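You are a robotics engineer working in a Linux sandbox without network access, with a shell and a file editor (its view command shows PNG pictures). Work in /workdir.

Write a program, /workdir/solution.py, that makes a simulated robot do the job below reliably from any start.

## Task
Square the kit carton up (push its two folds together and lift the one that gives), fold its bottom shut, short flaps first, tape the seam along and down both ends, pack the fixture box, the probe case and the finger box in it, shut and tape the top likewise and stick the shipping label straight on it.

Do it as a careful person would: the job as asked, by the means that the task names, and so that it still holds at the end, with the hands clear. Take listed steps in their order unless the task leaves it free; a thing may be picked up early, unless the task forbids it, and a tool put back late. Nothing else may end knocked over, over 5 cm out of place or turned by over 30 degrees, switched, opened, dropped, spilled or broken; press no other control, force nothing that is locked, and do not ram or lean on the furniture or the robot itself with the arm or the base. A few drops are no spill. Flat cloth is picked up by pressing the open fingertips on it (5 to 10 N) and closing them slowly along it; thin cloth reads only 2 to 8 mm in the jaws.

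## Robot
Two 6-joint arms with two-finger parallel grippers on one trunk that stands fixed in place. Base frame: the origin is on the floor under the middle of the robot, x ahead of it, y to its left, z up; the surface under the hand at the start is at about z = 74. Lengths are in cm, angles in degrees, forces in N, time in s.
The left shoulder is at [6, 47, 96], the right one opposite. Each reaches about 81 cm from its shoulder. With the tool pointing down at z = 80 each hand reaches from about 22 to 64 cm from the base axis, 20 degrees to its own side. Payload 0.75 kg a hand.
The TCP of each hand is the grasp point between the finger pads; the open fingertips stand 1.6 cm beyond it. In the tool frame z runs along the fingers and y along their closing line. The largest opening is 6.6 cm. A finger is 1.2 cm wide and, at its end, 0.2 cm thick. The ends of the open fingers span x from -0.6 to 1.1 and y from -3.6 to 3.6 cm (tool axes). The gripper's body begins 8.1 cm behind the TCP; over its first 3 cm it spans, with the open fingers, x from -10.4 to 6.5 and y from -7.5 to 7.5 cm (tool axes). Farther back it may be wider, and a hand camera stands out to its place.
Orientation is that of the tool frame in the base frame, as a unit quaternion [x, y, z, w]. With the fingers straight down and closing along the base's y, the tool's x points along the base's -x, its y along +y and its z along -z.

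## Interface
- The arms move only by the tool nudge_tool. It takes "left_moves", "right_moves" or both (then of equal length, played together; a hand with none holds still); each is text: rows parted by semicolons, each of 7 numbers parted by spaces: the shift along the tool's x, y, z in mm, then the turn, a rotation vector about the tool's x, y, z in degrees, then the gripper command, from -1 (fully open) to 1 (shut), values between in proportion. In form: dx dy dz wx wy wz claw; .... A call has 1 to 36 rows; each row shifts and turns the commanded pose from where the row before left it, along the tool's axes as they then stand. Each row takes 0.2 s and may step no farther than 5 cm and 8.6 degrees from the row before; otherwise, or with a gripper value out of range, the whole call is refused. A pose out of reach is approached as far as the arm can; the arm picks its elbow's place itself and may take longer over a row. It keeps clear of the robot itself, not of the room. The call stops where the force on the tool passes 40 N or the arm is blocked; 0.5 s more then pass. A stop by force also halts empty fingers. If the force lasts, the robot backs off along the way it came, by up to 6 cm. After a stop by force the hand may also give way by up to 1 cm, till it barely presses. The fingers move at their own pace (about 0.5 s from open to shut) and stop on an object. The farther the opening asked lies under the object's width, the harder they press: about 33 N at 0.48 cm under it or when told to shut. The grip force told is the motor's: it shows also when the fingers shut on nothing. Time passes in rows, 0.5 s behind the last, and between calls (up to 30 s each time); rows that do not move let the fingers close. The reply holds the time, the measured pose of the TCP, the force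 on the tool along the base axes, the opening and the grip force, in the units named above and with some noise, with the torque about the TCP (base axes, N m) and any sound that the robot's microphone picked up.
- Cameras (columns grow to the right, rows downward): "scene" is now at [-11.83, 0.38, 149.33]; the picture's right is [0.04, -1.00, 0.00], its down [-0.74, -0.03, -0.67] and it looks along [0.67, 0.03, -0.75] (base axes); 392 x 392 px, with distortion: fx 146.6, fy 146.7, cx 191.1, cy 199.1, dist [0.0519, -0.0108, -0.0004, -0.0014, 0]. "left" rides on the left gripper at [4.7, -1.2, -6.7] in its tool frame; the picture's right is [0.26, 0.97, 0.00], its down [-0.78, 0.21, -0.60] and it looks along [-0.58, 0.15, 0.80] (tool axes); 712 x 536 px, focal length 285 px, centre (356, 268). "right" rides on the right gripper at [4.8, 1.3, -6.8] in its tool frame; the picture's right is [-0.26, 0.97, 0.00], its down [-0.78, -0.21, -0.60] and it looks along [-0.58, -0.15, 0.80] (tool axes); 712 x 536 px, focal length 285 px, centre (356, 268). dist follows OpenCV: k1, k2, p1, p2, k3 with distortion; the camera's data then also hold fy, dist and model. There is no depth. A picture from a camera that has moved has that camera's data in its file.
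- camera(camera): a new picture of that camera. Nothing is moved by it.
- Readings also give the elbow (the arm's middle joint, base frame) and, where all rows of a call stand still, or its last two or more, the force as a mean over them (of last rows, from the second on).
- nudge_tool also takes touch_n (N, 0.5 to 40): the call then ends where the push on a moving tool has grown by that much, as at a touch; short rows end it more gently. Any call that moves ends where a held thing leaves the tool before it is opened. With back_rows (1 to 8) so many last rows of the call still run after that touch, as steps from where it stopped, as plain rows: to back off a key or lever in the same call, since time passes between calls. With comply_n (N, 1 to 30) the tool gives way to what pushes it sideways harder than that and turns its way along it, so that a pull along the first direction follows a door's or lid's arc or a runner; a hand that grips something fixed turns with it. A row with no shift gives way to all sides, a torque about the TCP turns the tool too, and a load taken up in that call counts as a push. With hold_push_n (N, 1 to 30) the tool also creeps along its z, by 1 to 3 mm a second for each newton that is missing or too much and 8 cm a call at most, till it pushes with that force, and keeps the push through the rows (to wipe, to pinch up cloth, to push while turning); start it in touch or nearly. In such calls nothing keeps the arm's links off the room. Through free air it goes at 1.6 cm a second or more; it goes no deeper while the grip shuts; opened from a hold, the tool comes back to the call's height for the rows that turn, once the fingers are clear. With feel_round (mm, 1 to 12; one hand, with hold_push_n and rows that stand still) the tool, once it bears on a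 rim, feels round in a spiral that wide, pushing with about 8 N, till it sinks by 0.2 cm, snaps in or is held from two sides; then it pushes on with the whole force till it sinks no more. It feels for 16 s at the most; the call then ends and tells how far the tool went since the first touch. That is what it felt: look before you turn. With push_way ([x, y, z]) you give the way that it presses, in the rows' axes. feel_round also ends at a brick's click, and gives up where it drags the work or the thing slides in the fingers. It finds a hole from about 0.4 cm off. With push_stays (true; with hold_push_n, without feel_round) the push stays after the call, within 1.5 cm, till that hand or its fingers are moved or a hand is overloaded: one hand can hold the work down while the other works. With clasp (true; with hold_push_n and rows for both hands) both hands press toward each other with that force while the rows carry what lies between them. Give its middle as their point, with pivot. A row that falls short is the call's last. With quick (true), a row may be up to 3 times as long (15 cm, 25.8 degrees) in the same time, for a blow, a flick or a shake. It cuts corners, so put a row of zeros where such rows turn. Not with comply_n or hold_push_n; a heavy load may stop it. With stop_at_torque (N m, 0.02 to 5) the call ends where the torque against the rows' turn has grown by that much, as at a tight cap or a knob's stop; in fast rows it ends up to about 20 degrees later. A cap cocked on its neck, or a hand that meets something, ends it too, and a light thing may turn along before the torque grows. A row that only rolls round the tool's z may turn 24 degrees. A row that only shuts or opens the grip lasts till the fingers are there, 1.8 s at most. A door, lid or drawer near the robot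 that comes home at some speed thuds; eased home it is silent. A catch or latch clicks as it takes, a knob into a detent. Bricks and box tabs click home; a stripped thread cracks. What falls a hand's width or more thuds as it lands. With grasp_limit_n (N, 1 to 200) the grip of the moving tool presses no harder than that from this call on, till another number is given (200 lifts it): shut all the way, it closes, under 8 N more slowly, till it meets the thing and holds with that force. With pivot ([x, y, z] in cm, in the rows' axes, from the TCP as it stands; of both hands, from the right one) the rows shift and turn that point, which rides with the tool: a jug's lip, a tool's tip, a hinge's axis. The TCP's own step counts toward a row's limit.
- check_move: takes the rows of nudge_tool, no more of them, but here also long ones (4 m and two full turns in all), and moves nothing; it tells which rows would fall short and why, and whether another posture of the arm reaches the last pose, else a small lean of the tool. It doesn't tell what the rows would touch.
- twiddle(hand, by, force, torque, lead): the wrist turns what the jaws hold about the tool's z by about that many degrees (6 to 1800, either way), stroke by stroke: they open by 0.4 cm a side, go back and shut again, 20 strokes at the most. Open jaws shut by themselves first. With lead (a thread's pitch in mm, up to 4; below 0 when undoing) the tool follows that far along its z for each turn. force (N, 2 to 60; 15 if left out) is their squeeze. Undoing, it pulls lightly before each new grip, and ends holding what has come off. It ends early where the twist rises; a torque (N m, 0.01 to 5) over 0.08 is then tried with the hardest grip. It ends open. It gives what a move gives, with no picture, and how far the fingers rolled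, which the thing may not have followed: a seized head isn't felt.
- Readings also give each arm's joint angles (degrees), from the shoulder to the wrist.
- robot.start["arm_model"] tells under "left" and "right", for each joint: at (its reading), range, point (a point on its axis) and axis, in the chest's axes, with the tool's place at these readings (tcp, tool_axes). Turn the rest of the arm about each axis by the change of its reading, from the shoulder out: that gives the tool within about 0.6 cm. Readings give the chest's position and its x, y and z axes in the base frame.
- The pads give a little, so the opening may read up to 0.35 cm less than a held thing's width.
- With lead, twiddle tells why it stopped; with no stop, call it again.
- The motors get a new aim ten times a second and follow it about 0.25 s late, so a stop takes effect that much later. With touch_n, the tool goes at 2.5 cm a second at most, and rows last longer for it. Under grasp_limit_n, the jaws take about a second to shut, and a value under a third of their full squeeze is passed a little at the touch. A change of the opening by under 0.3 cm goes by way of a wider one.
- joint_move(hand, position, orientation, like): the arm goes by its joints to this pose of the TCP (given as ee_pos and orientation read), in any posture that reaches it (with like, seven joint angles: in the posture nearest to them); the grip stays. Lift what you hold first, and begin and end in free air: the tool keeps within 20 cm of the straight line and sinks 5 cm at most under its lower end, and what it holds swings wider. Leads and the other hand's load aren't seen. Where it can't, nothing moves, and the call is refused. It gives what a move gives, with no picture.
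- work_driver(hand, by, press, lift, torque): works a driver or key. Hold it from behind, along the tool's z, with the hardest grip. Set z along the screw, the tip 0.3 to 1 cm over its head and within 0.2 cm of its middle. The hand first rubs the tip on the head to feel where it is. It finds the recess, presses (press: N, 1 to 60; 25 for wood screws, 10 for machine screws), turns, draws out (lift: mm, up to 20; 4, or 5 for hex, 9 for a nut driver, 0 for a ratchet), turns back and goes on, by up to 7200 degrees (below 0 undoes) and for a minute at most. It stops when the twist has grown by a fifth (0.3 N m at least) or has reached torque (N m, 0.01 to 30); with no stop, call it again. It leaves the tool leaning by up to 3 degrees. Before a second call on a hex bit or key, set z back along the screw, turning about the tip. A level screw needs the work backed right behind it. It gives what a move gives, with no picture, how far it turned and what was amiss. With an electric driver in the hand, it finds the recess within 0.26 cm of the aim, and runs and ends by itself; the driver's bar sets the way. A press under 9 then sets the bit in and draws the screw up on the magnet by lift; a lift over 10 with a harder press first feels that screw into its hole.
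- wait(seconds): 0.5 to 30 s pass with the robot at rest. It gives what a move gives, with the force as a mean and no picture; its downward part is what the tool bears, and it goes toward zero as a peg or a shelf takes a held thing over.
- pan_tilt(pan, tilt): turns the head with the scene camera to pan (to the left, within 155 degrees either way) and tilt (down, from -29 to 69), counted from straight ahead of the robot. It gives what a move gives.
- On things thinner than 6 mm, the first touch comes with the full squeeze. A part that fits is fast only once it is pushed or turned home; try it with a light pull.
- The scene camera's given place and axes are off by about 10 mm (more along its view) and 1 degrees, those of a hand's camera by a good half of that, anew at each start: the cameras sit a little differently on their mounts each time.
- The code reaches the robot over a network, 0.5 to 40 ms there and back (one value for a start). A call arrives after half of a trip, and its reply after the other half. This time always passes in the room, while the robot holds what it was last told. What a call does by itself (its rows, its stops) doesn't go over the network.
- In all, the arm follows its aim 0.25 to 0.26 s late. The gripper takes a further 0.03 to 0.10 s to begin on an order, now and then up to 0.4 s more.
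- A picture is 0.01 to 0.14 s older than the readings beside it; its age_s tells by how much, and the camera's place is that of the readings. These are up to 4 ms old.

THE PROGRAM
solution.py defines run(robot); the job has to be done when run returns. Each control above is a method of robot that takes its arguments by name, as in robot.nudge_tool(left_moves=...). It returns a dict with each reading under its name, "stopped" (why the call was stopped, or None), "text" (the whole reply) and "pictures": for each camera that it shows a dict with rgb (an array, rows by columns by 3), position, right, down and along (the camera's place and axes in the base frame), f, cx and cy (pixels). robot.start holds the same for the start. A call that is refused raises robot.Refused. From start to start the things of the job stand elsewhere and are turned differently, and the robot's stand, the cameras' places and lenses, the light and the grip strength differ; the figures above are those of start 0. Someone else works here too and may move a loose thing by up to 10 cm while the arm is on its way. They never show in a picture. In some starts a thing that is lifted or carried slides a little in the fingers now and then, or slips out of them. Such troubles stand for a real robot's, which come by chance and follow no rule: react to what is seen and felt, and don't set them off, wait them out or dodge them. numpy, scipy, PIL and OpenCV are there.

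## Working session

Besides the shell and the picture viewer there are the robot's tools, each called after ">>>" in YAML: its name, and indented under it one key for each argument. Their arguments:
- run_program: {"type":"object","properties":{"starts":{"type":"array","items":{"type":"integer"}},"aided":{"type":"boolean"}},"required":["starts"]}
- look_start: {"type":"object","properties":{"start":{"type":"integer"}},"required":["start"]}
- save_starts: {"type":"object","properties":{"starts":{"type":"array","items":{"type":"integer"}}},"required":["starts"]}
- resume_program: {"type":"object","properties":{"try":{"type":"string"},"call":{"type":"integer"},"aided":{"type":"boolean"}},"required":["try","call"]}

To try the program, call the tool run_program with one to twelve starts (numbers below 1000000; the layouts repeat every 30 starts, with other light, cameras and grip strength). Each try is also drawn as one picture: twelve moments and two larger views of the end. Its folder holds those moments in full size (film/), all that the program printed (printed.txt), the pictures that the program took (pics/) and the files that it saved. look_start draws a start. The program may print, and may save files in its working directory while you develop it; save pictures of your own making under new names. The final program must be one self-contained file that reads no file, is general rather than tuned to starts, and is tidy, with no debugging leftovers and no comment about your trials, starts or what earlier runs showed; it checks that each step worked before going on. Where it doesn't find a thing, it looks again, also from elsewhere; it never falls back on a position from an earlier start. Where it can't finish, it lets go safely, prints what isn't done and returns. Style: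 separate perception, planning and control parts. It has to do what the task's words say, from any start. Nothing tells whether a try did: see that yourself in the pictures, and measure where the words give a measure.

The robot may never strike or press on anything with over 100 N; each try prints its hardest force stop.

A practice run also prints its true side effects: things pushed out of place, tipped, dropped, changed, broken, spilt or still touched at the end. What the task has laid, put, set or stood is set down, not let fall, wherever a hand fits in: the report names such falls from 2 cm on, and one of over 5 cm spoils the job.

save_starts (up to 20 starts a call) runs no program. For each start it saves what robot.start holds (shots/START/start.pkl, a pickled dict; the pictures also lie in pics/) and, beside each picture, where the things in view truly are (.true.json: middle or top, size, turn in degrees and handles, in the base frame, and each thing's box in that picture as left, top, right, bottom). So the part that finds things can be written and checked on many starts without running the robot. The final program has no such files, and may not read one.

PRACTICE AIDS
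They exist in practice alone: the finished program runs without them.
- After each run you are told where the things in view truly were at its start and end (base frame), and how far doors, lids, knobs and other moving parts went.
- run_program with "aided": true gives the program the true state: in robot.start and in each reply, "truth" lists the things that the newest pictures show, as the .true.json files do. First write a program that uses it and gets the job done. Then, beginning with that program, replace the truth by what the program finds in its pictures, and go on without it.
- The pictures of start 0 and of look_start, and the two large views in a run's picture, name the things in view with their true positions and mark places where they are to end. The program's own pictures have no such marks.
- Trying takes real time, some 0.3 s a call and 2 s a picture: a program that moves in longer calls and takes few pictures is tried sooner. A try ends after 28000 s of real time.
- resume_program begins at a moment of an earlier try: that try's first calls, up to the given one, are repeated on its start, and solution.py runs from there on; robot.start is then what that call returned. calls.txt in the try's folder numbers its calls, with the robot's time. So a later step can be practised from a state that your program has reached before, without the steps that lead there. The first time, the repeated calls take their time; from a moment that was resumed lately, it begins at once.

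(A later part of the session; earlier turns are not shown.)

```bash
cd /workdir; cat src/p0_head.py src/p1_geometry.py src/p2_things.py src/p3_control.py
```

```text
"""Erects, packs, tapes and labels the kit carton.

Parts: geometry, the things' measures, control, perception, planning.
"""
from dataclasses import dataclass, replace

import cv2
import numpy as np
from scipy.optimize import least_squares
from scipy.spatial.transform import Rotation

# ======================================================================================
# Geometry: poses are 4 x 4 matrices, lengths in cm, angles in degrees, forces in N
# ======================================================================================

X, Y, Z = np.eye(3)
HANDS = ("left", "right")


class Failure(Exception):
    """A step of the job could not be done."""


def unit(v):
    v = np.asarray(v, float)
    return v / np.linalg.norm(v)


def cos(angle):
    return np.cos(np.radians(angle))


def sin(angle):
    return np.sin(np.radians(angle))


def wrap(angle, period=360.0):
    return (angle + period / 2) % period - period / 2


def heading_of(v):
    return np.degrees(np.arctan2(v[1], v[0]))


def rot(axis, angle):
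    return cv2.Rodrigues(unit(axis) * np.radians(angle))[0]


def turn_of(R):
    """Rotation vector of a rotation matrix, in degrees."""
    return Rotation.from_matrix(R).as_rotvec(degrees=True)


def frame(p=(0, 0, 0), R=np.eye(3)):
    T = np.eye(4)
    T[:3, :3], T[:3, 3] = R, p
    return T


def twist(v):
    """Pose from a shift and a rotation vector."""
    return frame(v[:3], cv2.Rodrigues(np.radians(np.asarray(v[3:6], float)))[0])


def inv(T):
    return frame(-T[:3, :3].T @ T[:3, 3], T[:3, :3].T)


def apply(T, points):
    return np.asarray(points, float) @ T[:3, :3].T + T[:3, 3]


def shifted(T, by):
    return frame(by) @ T


def about(point, axis, angle):
    """The motion that turns things about a line."""
    R, point = rot(axis, angle), np.asarray(point, float)
    return frame(point - R @ point, R)


def between(A, B, s):
    turn = twist(np.r_[0, 0, 0, s * turn_of(A[:3, :3].T @ B[:3, :3])])
    return frame(A[:3, 3] + s * (B[:3, 3] - A[:3, 3]), A[:3, :3] @ turn[:3, :3])


def distance(A, B):
    """Shift and turn that part two poses."""
    return np.linalg.norm(A[:3, 3] - B[:3, 3]), np.linalg.norm(turn_of(A[:3, :3].T @ B[:3, :3]))


def pointing(heading, dip, roll=0.0):
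    """Tool axes: the fingers head that way and dip below the level; at roll 0 they close level."""
    return rot(Z, heading) @ rot(Y, dip - 90) @ np.diag([-1.0, 1.0, -1.0]) @ rot(Z, roll)


FINGERTIP = np.array([0.0, 0.0, 1.6])


def tip_at(point, R, part=FINGERTIP):
    """The tool pose with axes R that puts a part of the hand at the point."""
    return frame(np.asarray(point, float) - R @ np.asarray(part, float), R)


# ======================================================================================
# The things: their measures and shapes
# ======================================================================================

TABLE = 74.0
HALF_LENGTH, HALF_WIDTH, CARD, FLAP = 12.0, 8.5, 0.35, 8.5  # the carton's inside, its card and its flaps
LONG_HINGE, SHORT_HINGE = 5.07, 4.7  # from the walls' middle
FLOOR = 0.8  # of the upright carton, over the table
FLAT, SQUARE = 2.0, 88.0  # angles between the carton's walls
LYING, BOTTOM_UP, UPRIGHT = 0, 1, 3  # quarter turns from lying with the bottom toward the robot

# The tape gun's frame has x toward its nose and z along the roll's axle.
ROLL, ROLL_RADIUS, HALF_TAPE = np.array([3.6, 0.9, 0]), 5.43, 2.4
ROLLER, ROLLER_RADIUS, BLADE = np.array([14.15, -5.1, 0]), 1.2, np.array([12.8, -2.7, 0])
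GUN_WEIGHT, GUN_MASS_CENTRE = 3.3, np.array([2.0, 0, 0])

# The two faces that meet at each edge of a block
SIDE_A, SIDE_B = np.array([(np.eye(3)[a] * s, np.eye(3)[(a + 1) % 3] * t)
                           for a in range(3) for s in (-1, 1) for t in (-1, 1)]).transpose(1, 0, 2)


def on_table(x, y, heading=0.0):
    return frame([x, y, TABLE], rot(Z, heading))


@dataclass(frozen=True)
class Carton:
    """Where the carton stands and how it is folded."""

    place: np.ndarray  # a frame on the table under its middle, with y along the seam
    turns: int = LYING
    shear: float = FLAT
    bottom: tuple = (0, 0, 0, 0)  # the flaps' angles, counted inward: front, back, left, right
    top: tuple = (0, 0, 0, 0)

    @property
    def middle(self):
        """The height of the walls' middle over the table."""
        return {BOTTOM_UP: LONG_HINGE + FLAP, UPRIGHT: LONG_HINGE + CARD / 2}.get(self.turns, CARD + HALF_WIDTH * sin(self.shear))

    @property
    def lid(self):
        """The height of the upper flaps when they are shut."""
        return self.middle + LONG_HINGE + CARD / 2

    @property
    def upper(self):
        """The angles of the upper flaps: near, far, left, right."""
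        return self.bottom if self.turns == BOTTOM_UP else (self.top[1], self.top[0], *self.top[2:])

    def folded(self, long, short):
        """The carton with its upper flaps at these angles."""
        return replace(self, **{"bottom" if self.turns == BOTTOM_UP else "top": (long, long, short, short)})

    def changed(self, by):
        """The carton shifted along its x and y, turned, sheared and with its flaps bent by twelve numbers."""
        return Carton(self.place @ frame([by[0], by[1], 0], rot(Z, by[2])), self.turns, self.shear + by[3],
                      tuple(self.bottom + by[4:8]), tuple(self.top + by[8:12]))

    def blocks(self):
        """Its walls and flaps, each as a pose and half sizes."""
        across = HALF_WIDTH * np.array([sin(self.shear), cos(self.shear), 0])
        body = self.place @ frame(self.middle * Z, rot(Y, 90 * (self.turns + 1)))
        walls = [(across, Y), (-across, -Y), (HALF_LENGTH * Y, -unit(across)), (-HALF_LENGTH * Y, unit(across))]
        blocks = []
        for k, (middle, along) in enumerate(walls):
            half, hinge = (HALF_LENGTH, LONG_HINGE) if k < 2 else (HALF_WIDTH, SHORT_HINGE)
            out = np.array([along[1], -along[0], 0])
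            wall = body @ frame(middle + CARD / 2 * out, np.array([out, along, Z]).T)
            blocks.append((wall, (CARD / 2, half, hinge)))
            for end, angles in ((-1, self.bottom), (1, self.top)):
                flap = wall @ frame(end * hinge * Z, rot(Y, -end * angles[k])) @ frame(end * FLAP / 2 * Z)
                blocks.append((flap, (CARD / 2, half - CARD, FLAP / 2)))
        return blocks

    def holds(self, points):
        """Whether points lie over the standing carton's footprint."""
        return (abs(apply(inv(self.place), points)[..., :2]) < (HALF_WIDTH, HALF_LENGTH)).all(-1)


def block_edges(size, middle):
    """Each edge as its two ends, short of the corners, and the normals of the two faces that meet there."""
    ends = [middle + (SIDE_A + SIDE_B + end * np.cross(SIDE_A, SIDE_B)) * size / 2 for end in (-0.85, 0.85)]
    return np.stack([*ends, SIDE_A, SIDE_B], 1)


def ring(middle, radius, first=0):
    return np.add(middle, [[radius * cos(angle), radius * sin(angle), 0] for angle in range(first, first + 360, 30)])


def rim_edges(middle, radius):
    """The edges of a drum that is as wide as the tape."""
    return np.concatenate([np.stack([ring(middle + HALF_TAPE * face, radius, -10), ring(middle + HALF_TAPE * face, radius, 10),
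                                     ring(0, 1), np.tile(face, (12, 1))], 1) for face in (Z, -Z)])


class Thing:
    """A loose thing as the cameras know it: its edges, spots that have a colour, and its frame's height at rest."""

    def __init__(self, name, size, colour, height=None, middle=(0, 0, 0)):
        self.name, self.size, self.colour = name, np.array(size, float), colour
        self.height = TABLE + (size[2] / 2 if height is None else height)
        self.edges = block_edges(self.size, middle)
        spots = [[x, y, 0.5] for x in (-0.38, -0.13, 0.13, 0.38) for y in (-0.35, 0, 0.35)]
        self.spots = {colour: middle + self.size * spots}
        self.period = 360 if any(middle) else 180  # the turn after which it looks the same


PROBE_CASE = Thing("probe case", (10.5, 4.2, 2.8), "orange")
FINGER_BOX = Thing("finger box", (8, 5, 3.4), "white")
FIXTURE_BOX = Thing("fixture box", (9.5, 5.5, 4.5), "blue")
LABEL = Thing("shipping label", (11.4, 7.6, 0), "white", 7.5)
GUN = Thing("tape gun", (12.7, 2, 3), "red", 2.9, (-8.95, -1.65, 0))  # its handle, to which the drums are added
GUN.edges = np.concatenate([GUN.edges, rim_edges(ROLL, ROLL_RADIUS), rim_edges(ROLLER, ROLLER_RADIUS)])
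GUN.spots = {"red": np.linspace((-13, -1.65, 0), (-3, -1.65, 0), 11), "amber": ring(ROLL + 1.7 * Z, 4.7)}


# ======================================================================================
# Control: the arms' model and the motion commands
# ======================================================================================

JOINTS = [0, 1, 3, 4, 5, 6]
STIFFNESS = np.array([86, 200, 160, 49, 49, 45])  # N m per radian
FRICTION = np.array([0.35, 0.6, 0.6, 0.23, 0.22, 0.4])  # degrees that a moving joint trails
SAG = np.array([0, 0.16, 0.15, 0.8, 0.5, 0])  # degrees per N m of the arm's own weight
OPEN_WIDTH = 6.6
REACH = 58.5  # from shoulder to wrist, with the elbow still bent


class Arm:
    """Kinematics, calibration and servo state of one arm. Its poses are true poses."""

    def __init__(self, name, start):
        model = start["arm_model"][name]
        chest = frame(start["chest position"], np.array(start["chest axes"]).T)
        self.name = name
        self.side = 1 if name == "left" else -1
        self.rest = np.array(model["at"])[JOINTS]
        self.limits = np.array(model["range"])[JOINTS]
        self.points = apply(chest, np.array(model["point"])[JOINTS])
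        self.axes = np.array([chest[:3, :3] @ unit(model["axis"][j]) for j in JOINTS])
        self.tool = chest @ frame(model["tcp"], Rotation.from_matrix(np.array(model["tool_axes"]).T).as_matrix())
        upright, joints, _ = self.chain(np.zeros(6))
        self.shoulder, self.upper_arm = joints[1], joints[2] - joints[1]
        self.forearm, self.hand_length = joints[4, 2] - joints[2, 2], upright[2, 3] - joints[4, 2]
        self.offset = np.zeros(6)  # true joint angles less their readings
        self.lean = np.eye(4)  # how the whole arm stands off its given place
        self.read(start)
        self.sent = self.reading  # the robot's commanded pose
        self.goal = self.pose
        self.goal_angles = self.angles
        self.push = np.zeros(3)  # force that the hand is to exert
        self.contact = FINGERTIP  # where it acts, in the tool frame
        self.load = np.zeros(4)  # weight of what is held, and where it acts in the tool frame
        self.slack = np.zeros(6)  # way that each joint last moved
        self.trim = np.zeros(6)
        self.claw = -1.0

    def read(self, reply):
        def get(key):
            return np.array(reply[f"{self.name}_{key}"])
        self.reading = frame(get("ee_pos"), Rotation.from_quat(get("orientation")).as_matrix())
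        self.motors = get("joint angles")[JOINTS]
        self.force, self.width = get("force"), float(get("gripper_width"))

    @property
    def angles(self):
        return self.motors + self.offset

    @property
    def pose(self):
        return self.correction(self.motors) @ self.reading

    def off_goal(self, part=FINGERTIP):
        """How far a part of the hand stands off its goal."""
        return apply(self.pose, part) - apply(self.goal, part)

    def correction(self, motors):
        """The motion from a pose as read to the true pose."""
        return self.forward(motors + self.offset) @ inv(self.chain(motors)[0])

    def chain(self, q):
        """Tool pose, and a point and the direction of each joint's axis, by the robot's own model."""
        T, points, axes = np.eye(4), np.empty((6, 3)), np.empty((6, 3))
        for j in range(6):
            points[j], axes[j] = apply(T, self.points[j]), T[:3, :3] @ self.axes[j]
            T = T @ about(self.points[j], self.axes[j], q[j] - self.rest[j])
        return T @ self.tool, points, axes

    def forward(self, q):
        return self.lean @ self.chain(q)[0]

    def postures(self, goal):
        """The two sets of joint angles, with the wrist bent either way, that bring the tool nearest to a pose."""
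        goal = inv(self.lean) @ goal
        wrist = goal[:3, 3] - self.hand_length * goal[:3, 2] - self.shoulder
        swing, span = heading_of(wrist), np.linalg.norm(wrist)
        upper, fore = np.linalg.norm(self.upper_arm), self.forearm
        elbow = np.degrees(np.arccos(np.clip((span ** 2 - upper ** 2 - fore ** 2) / (2 * upper * fore), -1, 1)))
        pitch = np.degrees(np.arccos(wrist[2] / span)) - heading_of([upper + fore * cos(elbow), fore * sin(elbow)])
        crook = heading_of(self.upper_arm[[2, 0]])
        R = (rot(Z, swing) @ rot(Y, pitch + elbow)).T @ goal[:3, :3]
        roll, bend = heading_of(R[:, 2]), np.degrees(np.arccos(np.clip(R[2, 2], -1, 1)))
        spin = heading_of((rot(Y, -bend) @ rot(Z, -roll) @ R)[:, 0])
        way = -self.side
        return [wrap(np.array([way * swing, pitch - crook, elbow + crook, way * roll + flip, bend * sign, way * spin + flip]))
                for flip, sign in ((0, 1), (180, -1))]

    def inverse(self, goal, q):
        """The joint angles for a pose that lie nearest to q."""
        return min((q + wrap(other - q) for other in self.postures(goal)), key=lambda other: abs(other - q).sum())

    def margin(self, q):
        """Degrees to the nearest joint limit, stretched elbow or straight wrist."""
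        motors = q - self.offset
        return min(*(motors - self.limits[:, 0]), *(self.limits[:, 1] - motors), q[2] - 15, abs(q[4]))

    def lead(self, q, push):
        """How far the motors' aim must lie off q to bear weight and friction and exert the push."""
        T, points, axes = self.chain(q)

        def torques(point, force, last=5):
            return (np.cross(point - points, force) * axes).sum(1) / 100 * (np.arange(6) <= last)
        weight = (torques((points[1] + points[2]) / 2, 7.8 * Z, 1) + torques((points[2] + points[4]) / 2, 6.9 * Z, 2)
                  + torques(apply(T, [-0.5, 0, -12]), 7.8 * Z))
        outer = torques(apply(T, self.contact), push) + torques(apply(T, self.load[1:]), self.load[0] * Z)
        return SAG * weight + np.degrees(outer / STIFFNESS) + FRICTION * self.slack + self.trim

    def aim(self, q, push):
        """The motors' aim for true angles q, kept within their range."""
        return np.clip(q - self.offset + self.lead(q, push), self.limits[:, 0] + 0.3, self.limits[:, 1] - 0.3)

    def row(self, goal, push):
        """Advances the goal and gives the row that commands it."""
        q = self.inverse(goal, self.goal_angles)
        self.slack = np.clip(self.slack + (q - self.goal_angles) / 0.15, -1, 1)
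        self.goal, self.goal_angles, self.push = goal, q, push
        aim = self.chain(self.aim(q, push))[0]
        shift, turn = distance(self.sent, aim)
        step = inv(self.sent) @ between(self.sent, aim, min(1, 4.9 / (shift + 1e-9), 8.5 / (turn + 1e-9)))
        numbers = np.r_[10 * step[:3, 3], turn_of(step[:3, :3])].round(3)
        self.sent = self.sent @ twist(np.r_[numbers[:3] / 10, numbers[3:]])
        return " ".join(f"{v:.3f}" for v in [*numbers, self.claw])

    def posture_for(self, path):
        """The joint angles at the start of a path from which it is followed most safely."""
        def merit(q):
            least = self.margin(q)
            start = q
            for A, B in zip(path, path[1:]):
                count = int(max(np.divide(distance(A, B), (3, 6)))) + 1
                for k in range(count):
                    q = self.inverse(between(A, B, (k + 1) / count), q)
                    least = min(least, self.margin(q))
            return min(least, 15) - 5 * (start[4] * self.goal_angles[4] < 0)
        return max(self.postures(path[0]), key=merit)

    def raised(self, pose, height):
        """The pose lifted to at least that height, and drawn in if it would be out of reach there."""
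        pose = shifted(pose, max(0, height - pose[2, 3]) * Z)
        wrist = pose[:3, 3] - self.hand_length * pose[:3, 2] - self.shoulder
        excess = np.linalg.norm(wrist[:2]) - np.sqrt(max(REACH ** 2 - wrist[2] ** 2, 0))
        return shifted(pose, -max(0, excess) * unit(wrist * [1, 1, 0]))

    def swing_to(self, end):
        """A path that runs straight in the joints' angles."""
        start = self.goal_angles
        count = int(abs(end - start).max() / 2) + 1
        path = [self.forward(start + (end - start) * k / count) for k in range(count + 1)]
        kept = path[:1]
        for pose, after in zip(path[1:], path[2:]):
            if max(np.divide(distance(kept[-1], after), (3, 6))) > 1:
                kept.append(pose)
        return kept[1:] + path[-1:]

    def restart(self):
        """Takes up the place where a stopped call left the hand."""
        self.sent, self.goal, self.goal_angles = self.reading, self.pose, self.angles
        self.push, self.slack, self.trim = np.zeros(3), np.zeros(6), np.zeros(6)


class Motion:
    """Moves the hands along paths of poses and keeps the readings up to date."""

    def __init__(self, robot):
        self.robot = robot
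        self.arms = {name: Arm(name, robot.start) for name in HANDS}
        self.left, self.right = self.arms["left"], self.arms["right"]
        self.heard = []  # sounds since the list was last emptied

    def call(self, control, **arguments):
        try:
            reply = getattr(self.robot, control)(**arguments)
        except self.robot.Refused as refusal:
            raise Failure(f"the robot refused a move ({refusal})") from refusal
        for arm in self.arms.values():
            arm.read(reply)
        self.heard += [sound for line in reply["text"].splitlines() if line.startswith("heard:")
                       for sound in line[6:].replace(",", " ").split()]
        return reply

    def jump(self, arm, q):
        """Moves an arm by its joints, which also makes the robot's commanded pose known. Needs free air."""
        arm.restart()
        motors = arm.aim(q, np.zeros(3))
        arm.sent, arm.goal, arm.goal_angles = arm.chain(motors)[0], arm.forward(q), q
        self.call("joint_move", hand=arm.name, position=arm.sent[:3, 3].tolist(), like=np.insert(motors, 2, 0).tolist(),
                  orientation=Rotation.from_matrix(arm.sent[:3, :3]).as_quat().tolist())

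    def travel(self, height, **paths):
        """Brings hands, up and over at that height above the table, to the starts of the paths that they follow next."""
        height += TABLE
        ends = {}
        for name, path in paths.items():
            arm = self.arms[name]
            path = [w[0] if isinstance(w, tuple) else w for w in (path if isinstance(path, list) else [path])]
            ends[name] = path[0], arm.posture_for([arm.raised(path[0], height)] + path)
        self.move(**{name: self.arms[name].raised(self.arms[name].goal, height) for name in paths})
        for name, (_, q) in ends.items():
            if q[4] * self.arms[name].goal_angles[4] < 0:
                self.jump(self.arms[name], q)
        self.move(**{name: self.arms[name].swing_to(q) for name, (_, q) in ends.items()})
        self.move(**{name: first for name, (first, _) in ends.items()}, step=2)
        self.settle(*(self.arms[name] for name in paths))

    def move(self, left=None, right=None, step=3.0, turn=6.0, rest=0, **options):
        """Plays the hands' paths together; fails if the robot stops on the way.

        A path is a waypoint or a list of them; a waypoint is a pose, or a pose and the force to exert there.
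        """
        paths = {}
        for arm, path in ((self.left, left), (self.right, right)):
            if path is not None:
                path = path if isinstance(path, list) else [path]
                paths[arm] = [(arm.goal, arm.push)] + [w if isinstance(w, tuple) else (w, np.zeros(3)) for w in path]
        ticks = []
        for i in range(1, max(map(len, paths.values()))):
            legs = {arm: (path[min(i, len(path)) - 1], path[min(i, len(path) - 1)]) for arm, path in paths.items()}
            count = max(max(*np.divide(distance(A, B), (step, turn)), np.linalg.norm(np.subtract(f, g)) / 5)
                        for (A, f), (B, g) in legs.values())
            for s in np.linspace(0, 1, max(1, int(np.ceil(count - 1e-6))) + 1)[1:]:
                ticks.append({arm: (between(A, B, s), (1 - s) * np.asarray(f) + s * np.asarray(g))
                              for arm, ((A, f), (B, g)) in legs.items()})
        ticks += ticks[-1:] * rest
        for first in range(0, len(ticks), 36):
            rows = {f"{arm.name}_moves": "; ".join(arm.row(*tick[arm]) for tick in ticks[first:first + 36])
                    for arm in paths}
            reply = self.call("nudge_tool", **rows, **options)
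            if reply["stopped"]:
                for arm in paths:
                    arm.restart()
                raise Failure(f"a move was stopped ({reply['stopped']})")

    def go(self, arm, path, **options):
        self.move(**{arm.name: path}, **options)

    def play(self, *stages, **options):
        """Moves both hands through stages, each a pair of waypoints."""
        self.move(*map(list, zip(*stages)), **options)

    def set_opening(self, arm, width):
        """The opening that the fingers take with the hand's next move."""
        arm.claw = float(np.clip(1 - 2 * width / OPEN_WIDTH, -1, 1))

    def grip(self, arm, width, **options):
        self.set_opening(arm, width)
        self.go(arm, (arm.goal, arm.push), rest=3, **options)

    def settle(self, *arms, within=0.2):
        """Trims out what the servo model misses, so that free hands stand at their goals."""
        for _ in range(4):
            off = [arm for arm in arms if max(np.divide(distance(arm.pose, arm.goal), (1, 5))) > within]
            if not off:
                return
            for arm in off:
                error = arm.goal_angles - arm.inverse(arm.pose, arm.goal_angles)
                way = np.sign(error) * (abs(error) > 0.1)
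                arm.trim += np.where(way * arm.slack < 0, 0.5, 1.0) * np.clip(error, -3, 3) * abs(way)
                arm.slack = np.where(way != 0, way, arm.slack)
            self.move(**{arm.name: arm.goal for arm in off}, rest=1)

    def picture(self, camera):
        return self.robot.camera(camera=camera)["pictures"][camera]
```

```bash
cd /workdir; cat src/p4a_camera.py src/p4b_find.py
```

```text
# ======================================================================================
# Perception: cameras, colours and outlines
# ======================================================================================


class Camera:
    """What is learnt about a camera: its true place on its mount and the colour that it gives the grey table."""

    def __init__(self, picture, arm=None):
        self.arm, self.mount, self.grey = arm, np.eye(4), np.ones(3)
        view = View(picture, self)
        self.seat = inv(arm.reading) @ view.given if arm else None  # its pose in the tool frame
        table = view.unrolled(on_table(46, 0), 16, 44, 1).reshape(-1, 3)
        tint = np.log((table[:, 0] + 1) / (table[:, 2] + 1))
        self.grey = np.median(table[(tint > -0.4) & (tint < 0.16) & (table.mean(1) > 64)], axis=0)


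class View:
    """A picture together with the camera that took it."""

    def __init__(self, picture, camera):
        self.camera = camera
        self.colour = ((np.asarray(picture["rgb"]) + 4.0) / camera.grey).astype(np.float32)
        self.K = np.array([[picture["f"], 0, picture["cx"]], [0, picture.get("fy", picture["f"]), picture["cy"]],
                           [0, 0, 1]])
        self.lens = np.array(picture.get("dist", np.zeros(5)), float)
        axes = np.array([picture["right"], picture["down"], picture["along"]]).T
        self.given = frame(picture["position"], Rotation.from_matrix(axes).as_matrix())
        self.motors = camera.arm and camera.arm.motors
        self.place()

    def place(self):
        """Works out the camera's true pose from the calibration."""
        arm = self.camera.arm
        self.pose = (arm.correction(self.motors) if arm else np.eye(4)) @ self.given @ self.camera.mount

    def pixels_per_cm(self, pose):
        return self.K[0, 0] / np.linalg.norm(pose[:3, 3] - self.pose[:3, 3])

    def rays(self, pixels):
        """Unit directions, in the camera's axes."""
        flat = cv2.undistortPoints(np.asarray(pixels, float).reshape(-1, 1, 2), self.K, self.lens)[:, 0]
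        rays = np.c_[flat, np.ones(len(flat))]
        return rays / np.linalg.norm(rays, axis=1, keepdims=True)

    def project(self, points):
        """Pixels of points; those behind or far beside the camera land outside the picture."""
        local = apply(inv(self.pose), points)
        ahead = local[..., 2] > 0.4 * np.linalg.norm(local[..., :2], axis=-1)
        x, y = np.moveaxis(local[..., :2] / np.where(ahead, local[..., 2], np.inf)[..., None], -1, 0)
        (k1, k2, p1, p2, k3), r2 = self.lens, x * x + y * y
        swell = 1 + r2 * (k1 + r2 * (k2 + r2 * k3))
        bent = np.stack([x * swell + 2 * p1 * x * y + p2 * (r2 + 2 * x * x),
                         y * swell + 2 * p2 * x * y + p1 * (r2 + 2 * y * y)], -1)
        return np.where(ahead[..., None], bent * np.diag(self.K)[:2] + self.K[:2, 2], -1000.0)

    def unrolled(self, plane, half_x, half_y, per_cm):
        """The picture as it lies on the xy plane of a pose; columns run along x and rows along y."""
        xs, ys = np.meshgrid(*[np.arange(-round(h * per_cm), round(h * per_cm) + 1) / per_cm for h in (half_x, half_y)])
        return sample(self.colour, self.project(apply(plane, np.stack([xs, ys, 0 * xs], -1))))


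def sample(image, pixels):
    """An image's values at a table of pixels; zero outside."""
    return cv2.remap(image, pixels.astype(np.float32), None, cv2.INTER_LINEAR)


def paint(colour, name):
    """Where an image, balanced on the table's grey, shows a colour."""
    red, green, blue = np.moveaxis(np.log(cv2.GaussianBlur(colour, (0, 0), 0.7) + 1e-3), -1, 0)
    warm, yellow, value = red - green, green - blue, np.exp(np.maximum(np.maximum(red, green), blue))
    amber = (warm > 0.27) & (yellow > 0.55)
    if name == "white":
        around = np.where(value < 0.5, 1, value)[::6, ::6]
        around = cv2.medianBlur((100 * around.clip(0, 2.5)).astype(np.uint8), 2 * (len(value) ** 2 // 20000) + 1) / 100
        return (value > 1.1 * cv2.resize(around, value.shape[::-1])) & (abs(warm + yellow) < 0.3)
    return {"card": (warm + yellow > 0.3) & (yellow > 0.15) & (warm > 0.08) & (warm < 0.42) & ~amber & (value > 0.15),
            "amber": amber & (warm < 0.6) & (value > 0.15),
            "red": (warm > 0.5) & (yellow < 0.35) & (value > 0.2),
            "orange": (warm > 0.34) & (yellow > 0.2) & (value > 0.2),
            "blue": (warm + yellow < -0.4) & (value > 0.2),
            "black": (value < 0.42) & (abs(warm + yellow) < 0.25)}[name]


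def morph(mask, operation, size):
    return cv2.morphologyEx(mask.astype(np.uint8), operation, cv2.getStructuringElement(cv2.MORPH_ELLIPSE, (size, size)))


def outline_gaps(blocks, view, rays):
    """By how many pixels rays pass outside the outline of the blocks."""
    poses, halves = map(np.array, zip(*blocks))
    poses = inv(view.pose) @ poses
    eye = -np.einsum("nji,nj->ni", poses[:, :3, :3], poses[:, :3, 3])
    bounding = (eye @ SIDE_A.T > halves @ abs(SIDE_A).T) != (eye @ SIDE_B.T > halves @ abs(SIDE_B).T)
    normals = np.cross((SIDE_A + SIDE_B) * halves[:, None] - eye[:, None], np.cross(SIDE_A, SIDE_B))
    normals *= np.sign((normals * (SIDE_A + SIDE_B)).sum(-1, keepdims=True)) / np.linalg.norm(normals, axis=-1, keepdims=True)
    gaps = np.einsum("nij,nej->nei", poses[:, :3, :3], normals) @ rays.T
    return view.K[0, 0] * np.where(bounding[..., None], gaps, -1).max(1).min(0)


def outline_rays(view, mask, blocks, leeway):
    """Rays to the rim of those patches of a warm colour that lie within some pixels of the blocks.

    Stretches where the robot or the picture's border cuts a patch off are left out.
    """
    grain = 2 * round(view.K[0, 0] / 100) + 1
    count, labels = cv2.connectedComponents(morph(mask, cv2.MORPH_OPEN, 3))
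    rows, columns = np.nonzero(labels[::2, ::2])
    if not len(rows):
        return np.zeros((0, 3))
    chosen = slice(None, None, len(rows) // 3000 + 1)
    near = outline_gaps(blocks, view, view.rays(2 * np.c_[columns, rows][chosen])) < leeway
    owners = labels[::2, ::2][rows, columns][chosen]
    sizes, shares = np.bincount(labels.ravel()), np.bincount(owners, near, count) / (np.bincount(owners, None, count) + 0.5)
    patch = morph(((shares > 0.6) & (sizes > 0.03 * sizes[shares > 0.6].sum()))[labels], cv2.MORPH_CLOSE, grain)
    rims = cv2.findContours(patch, cv2.RETR_EXTERNAL, cv2.CHAIN_APPROX_NONE)[0]
    hidden = np.pad(morph(paint(view.colour, "black"), cv2.MORPH_OPEN, grain)[1:-1, 1:-1], 1, constant_values=1)
    hidden = morph(hidden, cv2.MORPH_DILATE, grain + 4)
    points = np.array([p for rim in rims for p in rim[::grain // 2 + 1, 0] if not hidden[p[1], p[0]]])
    if len(points) < 8:
        return np.zeros((0, 3))
    soft = cv2.GaussianBlur(patch.astype(np.float32), (0, 0), 2)
    outward = -np.stack([cv2.Sobel(soft, -1, *way)[points[:, 1], points[:, 0]] for way in ((1, 0), (0, 1))], -1)
    outward /= np.linalg.norm(outward, axis=1, keepdims=True) + 1e-9
    steps = np.arange(-2.5, 3.01, 0.5)
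    warmth = sample(view.colour[..., 0] - view.colour[..., 2], points[:, None] + steps[:, None] * outward[:, None])
    fall = np.maximum(warmth[:, :-1] - warmth[:, 1:], 1e-6) ** 2
    return view.rays(points + outward * (fall @ (steps[1:] - 0.25) / fall.sum(1))[:, None])


def fit(gaps, spreads, first=None, scales=(20, 8, 3, 1)):
    """The numbers, near zero by their spreads, that close the gaps (in pixels); gaps that won't close are ignored."""
    numbers, spreads = np.zeros(len(spreads)) if first is None else first, np.asarray(spreads, float)
    for scale in scales:
        def errors(x):
            gap = gaps(x) / scale
            return np.r_[0.3 * np.sign(gap) * np.sqrt(np.log1p(gap * gap)), x / spreads]
        numbers = least_squares(errors, numbers, x_scale=spreads, ftol=2e-3, max_nfev=15).x
    return numbers


def likeness(view, thing, poses, blur):
    """How well the picture shows the thing in each of the poses: 0 for not at all, up to 1."""
    def pixels(points):
        return view.project(np.einsum("nij,kj->nki", poses[:, :3, :3], points) + poses[:, None, :3, 3])
    tint = np.ones(len(poses))
    for colour, spots in thing.spots.items():
        mask = cv2.GaussianBlur(paint(view.colour, colour).astype(np.float32), (0, 0), blur)
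        shares = np.concatenate([sample(mask, part).mean(1) for part in np.array_split(pixels(spots), len(poses) // 30000 + 1)])
        tint *= np.minimum(1, shares / 0.5)
    likely = np.argsort(-tint)[:12000]
    scores, poses = np.zeros(len(poses)), poses[likely]
    eye = np.einsum("nji,nj->ni", poses[:, :3, :3], view.pose[:3, 3] - poses[:, :3, 3])
    facing = (np.einsum("nek,efk->nef", eye[:, None] - thing.edges[:, 0], thing.edges[:, 2:]) > 0).any(-1)
    first, last = pixels(thing.edges[:, 0])[:, :, None], pixels(thing.edges[:, 1])[:, :, None]
    length = np.linalg.norm(last - first, axis=-1, keepdims=True) + 1e-6
    points = first + np.linspace(0, 1, 6)[:, None] * (last - first)
    across = blur * (last - first) @ [[0, 1], [-1, 0]] / length
    image = np.log(cv2.GaussianBlur(view.colour, (0, 0), 0.6 * blur) + 0.25)
    inner, outer = (sample(image, (points + side * across).reshape(len(poses), -1, 2)) for side in (-1, 1))
    change = (inner - outer) * (inner * outer != 0)
    change = np.linalg.norm(change.reshape(len(poses), -1, 3, 2, 3).mean(3), axis=-1)
    weights = facing * np.linalg.norm(thing.edges[:, 1] - thing.edges[:, 0], axis=1)
    scores[likely] = tint[likely] * ((change / (change + 0.12)).mean(2) * weights).sum(1) / weights.sum(1)
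    return scores


def search(view, thing, guess, spans, allowed=None):
    """The pose that fits best within the spans (a shift and a turn) of the guess, in its axes, and its likeness."""
    spans, step = np.array(spans, float), min(0.7, max(spans[:3]) / 6)
    sizes = np.repeat([1, 110 / thing.size[0]], 3)
    for _ in range(4):
        counts = np.ceil(spans / (step * sizes))
        grid = np.stack(np.meshgrid(*[np.linspace(-s, s, int(2 * n + 1)) for s, n in zip(spans, counts)]), -1).reshape(-1, 6)
        poses = np.tile(guess, (len(grid), 1, 1))
        poses[:, :3, 3] += grid[:, :3] @ guess[:3, :3].T
        poses[:, :3, :3] = guess[:3, :3] @ Rotation.from_rotvec(grid[:, 3:], degrees=True).as_matrix()
        poses = poses if allowed is None else poses[allowed(poses[:, :3, 3])]
        scores = likeness(view, thing, poses, max(1.0, 0.6 * step * view.pixels_per_cm(guess)))
        guess, spans, step = poses[scores.argmax()], np.minimum(spans, 2 * step * sizes), step / 2.2
    return guess, scores.max()


# ======================================================================================
# Perception: finding and checking the things
# ======================================================================================

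CARTON_SPREADS = [5, 5, 8, 2] + [5] * 8
SEEN = 0.4  # the likeness from which a thing counts as found


def find_flat_carton(view):
    """The flat carton, roughly, or None."""
    card = morph(paint(view.unrolled(on_table(50, 0), 30, 50, 2), "card"), cv2.MORPH_OPEN, 13)
    for rim in cv2.findContours(card, cv2.RETR_EXTERNAL, cv2.CHAIN_APPROX_SIMPLE)[0]:
        corners = cv2.boxPoints(cv2.minAreaRect(rim)) / 2 + [20, -50]
        across, along = sorted(np.diff(corners[:3], axis=0), key=np.linalg.norm)
        lengths = np.linalg.norm([across, along], axis=1)
        if abs(lengths - [2 * (LONG_HINGE + FLAP), 2 * (HALF_LENGTH + HALF_WIDTH)]).max() < 4:
            return Carton(on_table(*corners.mean(0), wrap(heading_of(along) - 90, 180)))
    return None


def fit_outline(views, model, spreads, leeway):
    """Fits numbers from which a model gives the carton, within a leeway in cm.

    Gives that carton and, for each view that shows enough of it, the share of its outline that fits.
    """
    def gaps(x):
        blocks = model(x).blocks()
        return [outline_gaps(blocks, view, rim) for view, rim in zip(views, rims)]
    numbers = np.zeros(len(spreads))
    for near, scales in ((leeway, (30, 10, 3)), (1, (2, 1))):
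        carton = model(numbers)
        masks = [paint(view.colour, "card") | paint(view.colour, "amber") & (carton.bottom[0] > 45) for view in views]
        rims = [outline_rays(view, mask, carton.blocks(), near * view.pixels_per_cm(carton.place))
                for view, mask in zip(views, masks)]
        numbers = fit(lambda x: np.concatenate(gaps(x)), spreads, numbers, scales)
    return model(numbers), [np.mean(abs(gap) < 2.5) for gap in gaps(numbers) if len(gap) > 25] or [0.0]


def calibrate(views, flat):
    """Finds the joints' offsets, the arms' lean and the cameras' mounts with which all views agree on the flat carton."""
    def model(x):
        for camera, own in zip(cameras, x[3:].reshape(-1, 14)):
            camera.mount = twist(own[:6])
            if camera.arm:
                foot = frame(camera.arm.shoulder)
                camera.arm.offset, camera.arm.lean = own[6:12], foot @ twist([0, 0, 0, *own[12:], 0]) @ inv(foot)
        for view in views:
            view.place()
        return flat.changed(np.r_[x[:3], np.zeros(9)])
    cameras, spreads = list(dict.fromkeys(view.camera for view in views)), [3, 3, 3]
    for camera in cameras:
        spreads += [0.4, 0.4, 1, 0.5, 0.5, 0.5] + [3] * 6 + [0.4] * 2 if camera.arm else [1, 1, 2] + [1] * 11
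    return fit_outline(views, model, spreads, 6)


def fit_carton(views, guesses, leeway=6):
    """The carton that, starting from one of the guesses, fits the views best, and the share of its outline that fits."""
    fits = [fit_outline(views, guess.changed, CARTON_SPREADS, leeway) for guess in guesses]
    return max(((carton, np.mean(shares)) for carton, shares in fits), key=lambda found: found[1])


def find_thing(view, thing, middle, span, allowed=None):
    """A thing that lies level, within a span (x, y) of a point: its pose, with x away from the robot, and its likeness."""
    pose, score = search(view, thing, frame(middle), [*span, 0, 0, 0, thing.period / 2], allowed)
    return frame(pose[:3, 3], rot(Z, wrap(heading_of(pose[:3, 0]), thing.period))), score


def agree(thing, A, B, within):
    """Whether two level poses of a thing are much the same."""
    turn = wrap(heading_of(A[:3, 0]) - heading_of(B[:3, 0]), thing.period)
    return np.linalg.norm(A[:3, 3] - B[:3, 3]) < within and abs(turn) < 8 * within


def tape_shows(views, carton):
    """The shares of the right end, the seam and the left end on which tape is seen."""
    end, lid, shares = HALF_LENGTH + CARD, carton.lid, []
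    for first, last, normal in (((-end, lid - 1), (-end, lid - 3), -Y), ((1 - end, lid), (end - 1, lid), Z),
                                ((end, lid - 1), (end, lid - 3), Y)):
        points = apply(carton.place, [[[x, y, z] for x in (-1, 1, -5.5, 5.5)] for y, z in np.linspace(first, last, 12)])
        taped = np.zeros((12, 2), bool)
        for view in views:
            if (view.pose[:3, 3] - points[0, 0]) @ carton.place[:3, :3] @ normal > 0:
                colour = sample(cv2.GaussianBlur(view.colour, (0, 0), 1), view.project(points)) + 0.02
                warmth = np.log(colour[..., 0] / colour[..., 2])
                taped |= warmth[:, :2] > np.maximum(warmth[:, 2:].max(1, keepdims=True), 0.45) + 0.12
        shares.append(taped.mean())
    return shares


class Sight:
    """The robot's cameras."""

    def __init__(self, motion):
        self.motion = motion
        self.cameras = {name: Camera(picture, motion.arms.get(name)) for name, picture in motion.robot.start["pictures"].items()}

    def view(self, name):
        return View(self.motion.picture(name), self.cameras[name])

    def viewpoint(self, arm, target, R, distance):
        """The tool pose with axes R from which the hand's camera sees the target clear of the fingers."""
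        seat = self.cameras[arm.name].seat
        return arm.raised(tip_at(target, R, apply(seat, distance * unit([0, -0.3, 1]))), TABLE)
```

```bash
cd /workdir; cat src/p5_carton.py src/p6_tape.py
```

```text
# ======================================================================================
# Planning: handling the carton
# ======================================================================================

WORK_PLACE, PACKING_PLACE = on_table(45, -6), on_table(38, 0)
TAPING_PLACES = {BOTTOM_UP: on_table(39.5, -9, 17), UPRIGHT: on_table(39, -12, 17)}
HEEL, TOE = np.array([0.6, 0, 1.6]), np.array([-0.6, 0, 1.6])  # the fingertips' edges on and off the camera's side
KNUCKLE = np.array([-0.75, 0, 1.1])  # on the fingers' edge, a little above the toe
HELD_LENGTH = HALF_LENGTH + CARD


def square_up(m, carton, ready):
    """Squeezes the carton's two folds together, so that the right one rises, and carries it to the work place."""
    def hands(angle, force, place, dip=74, lift=0):
        low = np.array([0, HALF_LENGTH, CARD])
        high = low + rot(X, -lift) @ [0, -2 * HALF_LENGTH - 2 * HALF_WIDTH * cos(angle), 2 * HALF_WIDTH * sin(angle)]
        squeeze = force * place[:3, :3] @ unit(high - low)
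        fold = low + [0, 1.2 * sin(dip) + angle / 90 * CARD, np.interp(angle, [20, 40], [-CARD, -0.1])]
        left = place @ tip_at(fold, pointing(-90, dip), HEEL)
        right = place @ tip_at(high + 0.3 * Z, pointing(90, np.interp(angle, [20, 90], [78, 92])), KNUCKLE)
        return (left, squeeze * [1, 1, 0] - np.interp(angle, [0, 20, 40], [4, 3, 0]) * Z), (right, -squeeze)
    first = FLAT if carton.shear < 6 else min(carton.shear, 45)
    floor = carton.place @ frame(HALF_WIDTH * cos(carton.shear) * Y)  # under the wall that lies on the table
    (left, _), (right, _), along = *hands(first, 0, floor), floor[:3, 1]
    for arm in m.arms.values():
        m.set_opening(arm, OPEN_WIDTH)
    m.travel(22, left=shifted(left, 0.8 * along + 2 * Z), right=shifted(right, 2 * Z - along))
    ready()
    m.move((shifted(left, 0.6 * along), -3 * Z), shifted(right, -0.6 * along), step=0.5)
    m.move(*hands(first, 10, floor), step=0.3)
    for angle, force in ((FLAT, 22), (6, 22), (12, 20), (20, 16), (30, 12), (45, 7)):
        if angle >= first:
            m.move(*hands(angle, force, floor), step=0.3 if angle < 25 else 0.8, turn=3)
    m.play(hands(45, 4, floor, 74, 2), hands(50, 4, WORK_PLACE, 40, 2),
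           *[hands(angle, 3, WORK_PLACE, 38, 1) for angle in (65, 80, 90)], step=0.8, turn=3)


def lock_square(m):
    """Holds the squared carton down and starts a short flap, whose edges then keep the walls from springing back."""
    def finger(angle, gap=0.0):
        turn = rot(Z, -angle)
        point = [-SHORT_HINGE, -HALF_LENGTH, HALF_WIDTH] + turn @ [-5.5, -0.6 - gap, 0]
        return WORK_PLACE @ tip_at(point, pointing(70, 25)), turn @ (3 * Y * (gap == 0))
    left, right = m.left, m.right
    m.go(right, (about(apply(right.goal, KNUCKLE), X, -20) @ right.goal, right.push), step=0.5, turn=3)
    m.go(right, (right.goal, Y - 10 * Z), rest=1)
    press = WORK_PLACE @ tip_at([0, 7.5, 2 * (HALF_WIDTH + CARD) - 0.2], pointing(-90, 50), HEEL)
    m.go(left, [shifted(left.goal, [0, 2, 3]), shifted(left.goal, [0, 4, 20]), shifted(press, 2 * Z)], step=2)
    m.go(left, (press, -14 * Z), step=0.5, rest=1)
    m.go(right, shifted(right.goal, [0, -2, 4]), step=1)
    fold = [finger(0, 2)] + [finger(angle) for angle in range(0, 81, 10)]
    m.set_opening(right, 0)
    m.travel(22, right=[finger(0, 4)] + fold)
    m.go(right, fold, step=0.8)
    m.go(right, [finger(40, 1), finger(10, 5)], step=1.5)
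    m.go(left, shifted(left.goal, 3 * Z), step=1)
    return Carton(WORK_PLACE, LYING, 84, (0, 0, 0, 43))


def quarter_turn(m, carton, target, ready):
    """Clasps the carton by its ends, tips it away from the robot and sets it on the target."""
    def hands(share, gap=0.0, lift=0.0):
        angle = 90 * share
        height = carton.middle * cos(angle) + turned.middle * sin(angle) + lift
        middle = shifted(between(carton.place, target, share), height * Z)
        body = middle @ frame(R=rot(Y, angle))
        return [(body @ tip_at([-1.2, side * (HELD_LENGTH + gap), 1.2], rot(Y, -45) @ pointing(-90 * side, 33), TOE),
                 -side * middle[:3, 1] * (8 if gap == 0 else 0)) for side in (1, -1)]
    turned = replace(carton, place=target, turns=carton.turns + 1)
    stages = [hands(0, 3), hands(0, 0.5), hands(0), hands(0)] + [hands(k / 10, lift=1.5) for k in range(11)]
    stages += [hands(1, lift=0.25), hands(1, 0.3), hands(1, 3)]
    m.set_opening(m.left, 0)
    m.set_opening(m.right, OPEN_WIDTH)
    m.travel(carton.middle + 12, left=[stage[0] for stage in stages], right=[stage[1] for stage in stages])
    ready()
    m.play(*stages[1:4], step=0.6)
    m.play(*stages[4:-3], step=1.5, turn=4)
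    m.play(*stages[-3:], step=0.5)
    return turned


def spread_flaps(m, carton, ready):
    """Bends the upper long flaps outward, out of the hands' way."""
    def hands(angle, radius=6.3, gap=0.0, moment=0.0):
        stage = []
        for side in (1, -1):
            turn = rot(Y, side * angle)
            point = [side * HALF_WIDTH, 0, carton.middle + LONG_HINGE] + turn @ [-side * (0.5 + gap), 0, radius]
            stage.append((carton.place @ tip_at(point, pointing(-80 * side, 62)),
                          carton.place[:3, :3] @ turn @ X * side * moment / radius))
        return stage
    stages = [hands(0, 11, 2), hands(0, gap=2), hands(0, moment=10)] + [hands(angle, moment=40) for angle in (12, 25, 40)]
    stages += [hands(20), hands(10, gap=1.5), hands(0, 11, 2)]
    for arm in m.arms.values():
        m.set_opening(arm, 0)
    m.travel(carton.lid + 13, left=[stage[0] for stage in stages], right=[stage[1] for stage in stages])
    ready()
    m.play(*stages[1:6], step=0.8)
    m.play(*stages[6:], step=1.5)
    return carton.folded(-14, 0)


def fold_short_flaps(m, carton, ready):
    """Bends the upper short flaps right in, so that they spring back no farther than level, and carries the carton on.

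    The walls wedge the bent flaps; a squeeze toward the carton's two sharp corners frees them.
    """
    def outside(lean, depth, gap=0.0, force=0.0, down=0.0, skew=0.0, at=carton.place):
        return [(at @ tip_at([side * skew, side * (HELD_LENGTH + gap), hinge - depth],
                             rot(X, -side * lean) @ pointing(0, 90), [0, side * OPEN_WIDTH / 2, 1.6]),
                 at[:3, :3] @ [-side * force * skew / HALF_LENGTH, -side * force, -down]) for side in (1, -1)]

    def inside(lean, force):
        return [(carton.place @ tip_at([0, side * (HALF_LENGTH - CARD), hinge],
                                       rot(X, -side * lean) @ pointing(0, 90), [0, -side * OPEN_WIDTH / 2, -3.4]),
                 side * force * carton.place[:3, 1]) for side in (1, -1)]
    hinge, target, corner = carton.middle + SHORT_HINGE, TAPING_PLACES[carton.turns], 2.5 * (carton.turns - 2)
    bend = [outside(45, 1.5, 6.5), outside(45, 1.5, 2, 6), outside(45, 1.5, 0, 10), outside(30, 1.8, 0, 5, 3),
            outside(30, 5.8, 0.3, 0, 5), inside(22, 7), inside(14, 10)]
    for arm in m.arms.values():
        m.set_opening(arm, OPEN_WIDTH)
    m.travel(hinge + 3, left=[stage[0] for stage in bend], right=[stage[1] for stage in bend])
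    ready()
    m.play(*bend[1:], step=0.8, turn=3)
    bent = all(np.linalg.norm(arm.off_goal()) < 2.5 for arm in m.arms.values())
    m.play(inside(22, 0), outside(30, 5.8, 1.2), outside(30, 1, 1.2), outside(35, 1.3, 1.2, skew=corner), step=1.5)
    if not bent:
        raise Failure("a short flap would not bend in")
    m.play(*[outside(35, 1.3, 0, force, 1, corner) for force in (3, 6, 10)], step=0.4, rest=2)
    m.play(outside(30, 1.5, 0, 5, skew=corner), outside(30, 1.3, 0, 5, skew=corner, at=target), step=0.8, turn=3)
    m.play(outside(30, 1.5, 0.5, skew=corner, at=target), outside(35, 1.5, 2, skew=corner, at=target),
           outside(35, -3, 6, at=target), step=1, turn=3)
    return replace(carton, place=target).folded(np.mean(carton.upper[:2]), 92)


def fold_long_flaps(m, carton, ready):
    """The right hand folds the near long flap; the left backs the carton, folds the far one and then holds both."""
    def on_flap(side, angle, radius, y, gap, moment):
        turn = rot(Y, -side * angle)
        force = (gap == 0) * np.interp(angle, [0, 12, 90], [0.2, 0.8, 1]) * moment / radius
        point = [side * HALF_WIDTH, y, carton.middle + LONG_HINGE] + turn @ [side * (CARD + gap), 0, radius]
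        return point, place[:3, :3] @ turn @ X * -side * force

    def near(angle, gap=0.0, moment=45):
        point, force = on_flap(-1, max(angle, near_rest), 6.3, -0.5, gap, moment)
        return place @ tip_at(point, pointing(0, 50), TOE if angle < 50 else HEEL), force

    def far(angle, gap=0.0, moment=50, radius=5.4, y=9, dip=50):
        point, force = on_flap(1, max(angle, far_rest), radius, y, gap, moment)
        return place @ tip_at(point, pointing(-90, dip), HEEL + [0, OPEN_WIDTH / 2, 0]), force

    def backing(angle, gap=0.0):
        return far(angle, gap, 45, 6.3, 1.5, 46)
    place, (near_rest, far_rest) = carton.place, carton.upper[:2]
    for arm in m.arms.values():
        m.set_opening(arm, OPEN_WIDTH)
    m.travel(carton.lid + 15, left=[backing(far_rest, 2), backing(14), far(far_rest, 1), far(45), far(90)],
             right=[near(near_rest, 2), near(45), near(90)])
    ready()
    angles = ((near_rest, far_rest), (near_rest + 12, far_rest + 8), (25, 14), (35, 14), (45, 12), (55, 8), (70, 3))
    m.play(*[(backing(b), near(a)) for a, b in angles], (backing(0, 1), near(80)), (backing(far_rest / 2, 2), near(90)), step=0.7)
    m.move(far(far_rest / 2, 1), near(90, moment=80), step=1.5)
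    m.go(m.left, [far(angle) for angle in range(0, 91, 10)] + [far(90, moment=85)], step=0.7, rest=1)
    shut = all(arm.off_goal()[2] < 1.2 for arm in m.arms.values())
    m.go(m.right, [shifted(m.right.goal, 3 * Z), shifted(m.right.goal, place[:3, :3] @ [-2, -6, 8])], step=1.5)
    if not shut:
        raise Failure("a long flap would not go down")
    return carton.folded(90, 92)


# ======================================================================================
# Planning: taping
# ======================================================================================

GUN_GRIP = frame([-4.6, -1.65, 0], pointing(0, 90))  # across the handle, next to the roll
ROLL_RIM, PLATE_EDGE = np.array([3.3, 6.2, -2.4]), np.array([3.3, 2.1, -2.9])
TABS = {BOTTOM_UP: (6.2, 4.3), UPRIGHT: (4.7, 3.6)}  # how far down the first and the last end the roller goes


def tipping_path(arm, gun, grip):
    """Hand poses that roll the lying gun up on its rim; lifted flat, it would swivel in the jaws."""
    spot = apply(gun, ROLL_RIM)
    turn = wrap(heading_of(spot - arm.shoulder) + 48 - heading_of(gun[:3, 0]))
    path = []
    for share in np.linspace(0, 1, 9):
        pose = tip_at(spot, rot(Z, share * turn) @ gun[:3, :3] @ rot(X, -65 * share), ROLL_RIM)
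        path.append(shifted(pose, (TABLE - apply(pose, [ROLL_RIM, PLATE_EDGE])[:, 2].min()) * Z) @ grip)
    return path


def gun_axes(tilt):
    """The gun nose down over the seam; at a tilt under 90 its handle leans ahead."""
    return rot(X, tilt - 90) @ np.array([-Z, -Y, -X]).T


def gun_hand(carton, grip, y, z, tilt):
    """The hand's pose with the roller's axle at y along the seam and z over the lid."""
    return carton.place @ tip_at([0, y, carton.lid + z], gun_axes(tilt), ROLLER) @ grip


def grasp_gun(m, gun):
    arm = m.right
    m.set_opening(arm, 4.5)
    m.go(arm, shifted(gun @ GUN_GRIP, 4 * Z), step=2)
    m.settle(arm)
    m.go(arm, gun @ GUN_GRIP, step=0.7)
    m.settle(arm)
    m.grip(arm, 0)
    if not 1.5 < arm.width < 2.8:
        raise Failure("the tape gun's handle isn't in the jaws")


def raise_gun(m, gun, carton):
    """Lifts the gripped gun and holds it nose down before the carton's right end."""
    arm = m.right
    arm.load, arm.contact = np.r_[GUN_WEIGHT, apply(inv(GUN_GRIP), GUN_MASS_CENTRE)], apply(inv(GUN_GRIP), ROLLER)
    m.go(arm, tipping_path(arm, gun, GUN_GRIP)[1:], step=1.5, turn=4)
    m.go(arm, arm.raised(arm.goal, TABLE + 26), step=2, turn=3)
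    upright = min(arm.postures(gun_hand(carton, GUN_GRIP, -17, 2, 85)), key=lambda q: q[3])
    m.go(arm, arm.swing_to(upright), step=2, turn=5)
    m.settle(arm)


def return_gun(m, gun, grip):
    arm = m.right
    path = tipping_path(arm, gun, grip)
    m.go(arm, arm.swing_to(arm.inverse(arm.raised(path[-1], TABLE + 26), arm.goal_angles)), step=2, turn=5)
    m.go(arm, shifted(path[-1], 1.5 * Z), step=2)
    m.go(arm, path[::-1], step=0.8, turn=4)
    arm.load, arm.contact = np.zeros(4), FINGERTIP
    m.grip(arm, 4.5)
    m.go(arm, shifted(arm.goal, 8 * Z), step=1.5)


def lay_tape(m, carton, grip):
    """Rolls the tape up the right end, along the seam and down the left end, and tips the blade in to cut it."""
    def at(y, z, slope, tilt, press, pull=1.0, gap=0.0):
        normal, ahead = np.array([0, sin(slope), cos(slope)]), np.array([0, cos(slope), -sin(slope)])
        _, y, z = [0, y, z] + (ROLLER_RADIUS + gap) * normal
        return gun_hand(carton, grip, y, z, tilt), carton.place[:3, :3] @ (pull * ahead - press * normal)
    left, right, end, (first, last) = m.left, m.right, HELD_LENGTH, TABS[carton.turns]
    m.go(right, at(-end, -first, -90, 85, 0, 0, 2), step=1.5)
    m.settle(right)
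    m.go(right, at(-end, -first, -90, 85, 8, 0), step=0.5, rest=3)
    m.go(right, [at(-end, -2, -90, 85, 7), at(-end, -1.2, -90, 86, 1), at(-end, 0, -90, 88, 0, gap=0.6),
                 at(-end, ROLLER_RADIUS + 0.6, -90, 92, 0, gap=0.2)], step=0.5, turn=3)
    m.go(right, at(0.8 - end, 0, 0, 95, 0, gap=0.6), step=0.5, turn=3)
    m.go(right, [at(1 - end, 0, 0, 95, 7), at(1, 0, 0, 97, 8)], step=0.5, turn=3)
    aside = carton.place @ tip_at([6.8, 10.5, carton.lid], pointing(-137, 32), HEEL)  # out of the gun's way
    m.go(left, shifted(left.goal, 2.5 * Z), step=1)
    m.set_opening(left, 0)
    m.go(left, shifted(aside, 2.5 * Z), step=1.5)
    m.go(left, (aside, -14 * Z), step=0.6, rest=1)
    m.go(right, [at(end - 3, 0, 0, 88, 8), at(end - 1.5, 0, 0, 84, 6), at(end, 0, 0, 80, 1), at(end + 2, 0, 0, 70, 0)],
         step=0.5, turn=3)
    m.go(right, [at(end, -1.2, 90, 42, 0, gap=0.8), at(end, -1.5, 90, 34, 8)], step=0.5, turn=3, rest=3)
    m.go(right, at(end, -last, 90, 36, 8), step=0.5, turn=3)
    m.heard.clear()
    for tilt in range(42, 67, 4):
        gap = max(0, (gun_axes(tilt) @ (ROLLER - BLADE))[1] - ROLLER_RADIUS)
        m.go(right, at(end, 0.3 - last, 90, tilt, 8, 0, gap), step=0.5, turn=3, rest=1)
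        if "snap" in m.heard:
            break
    m.go(right, [at(end, 0.8 - last, 90, tilt, 0, 0, 1.2), at(end, 4, 90, 70, 0, 0, 1.5)], step=1)
    m.go(right, gun_hand(carton, grip, -12, 4, 85), step=2)
    m.go(left, shifted(left.goal, 4 * Z), step=1)
```

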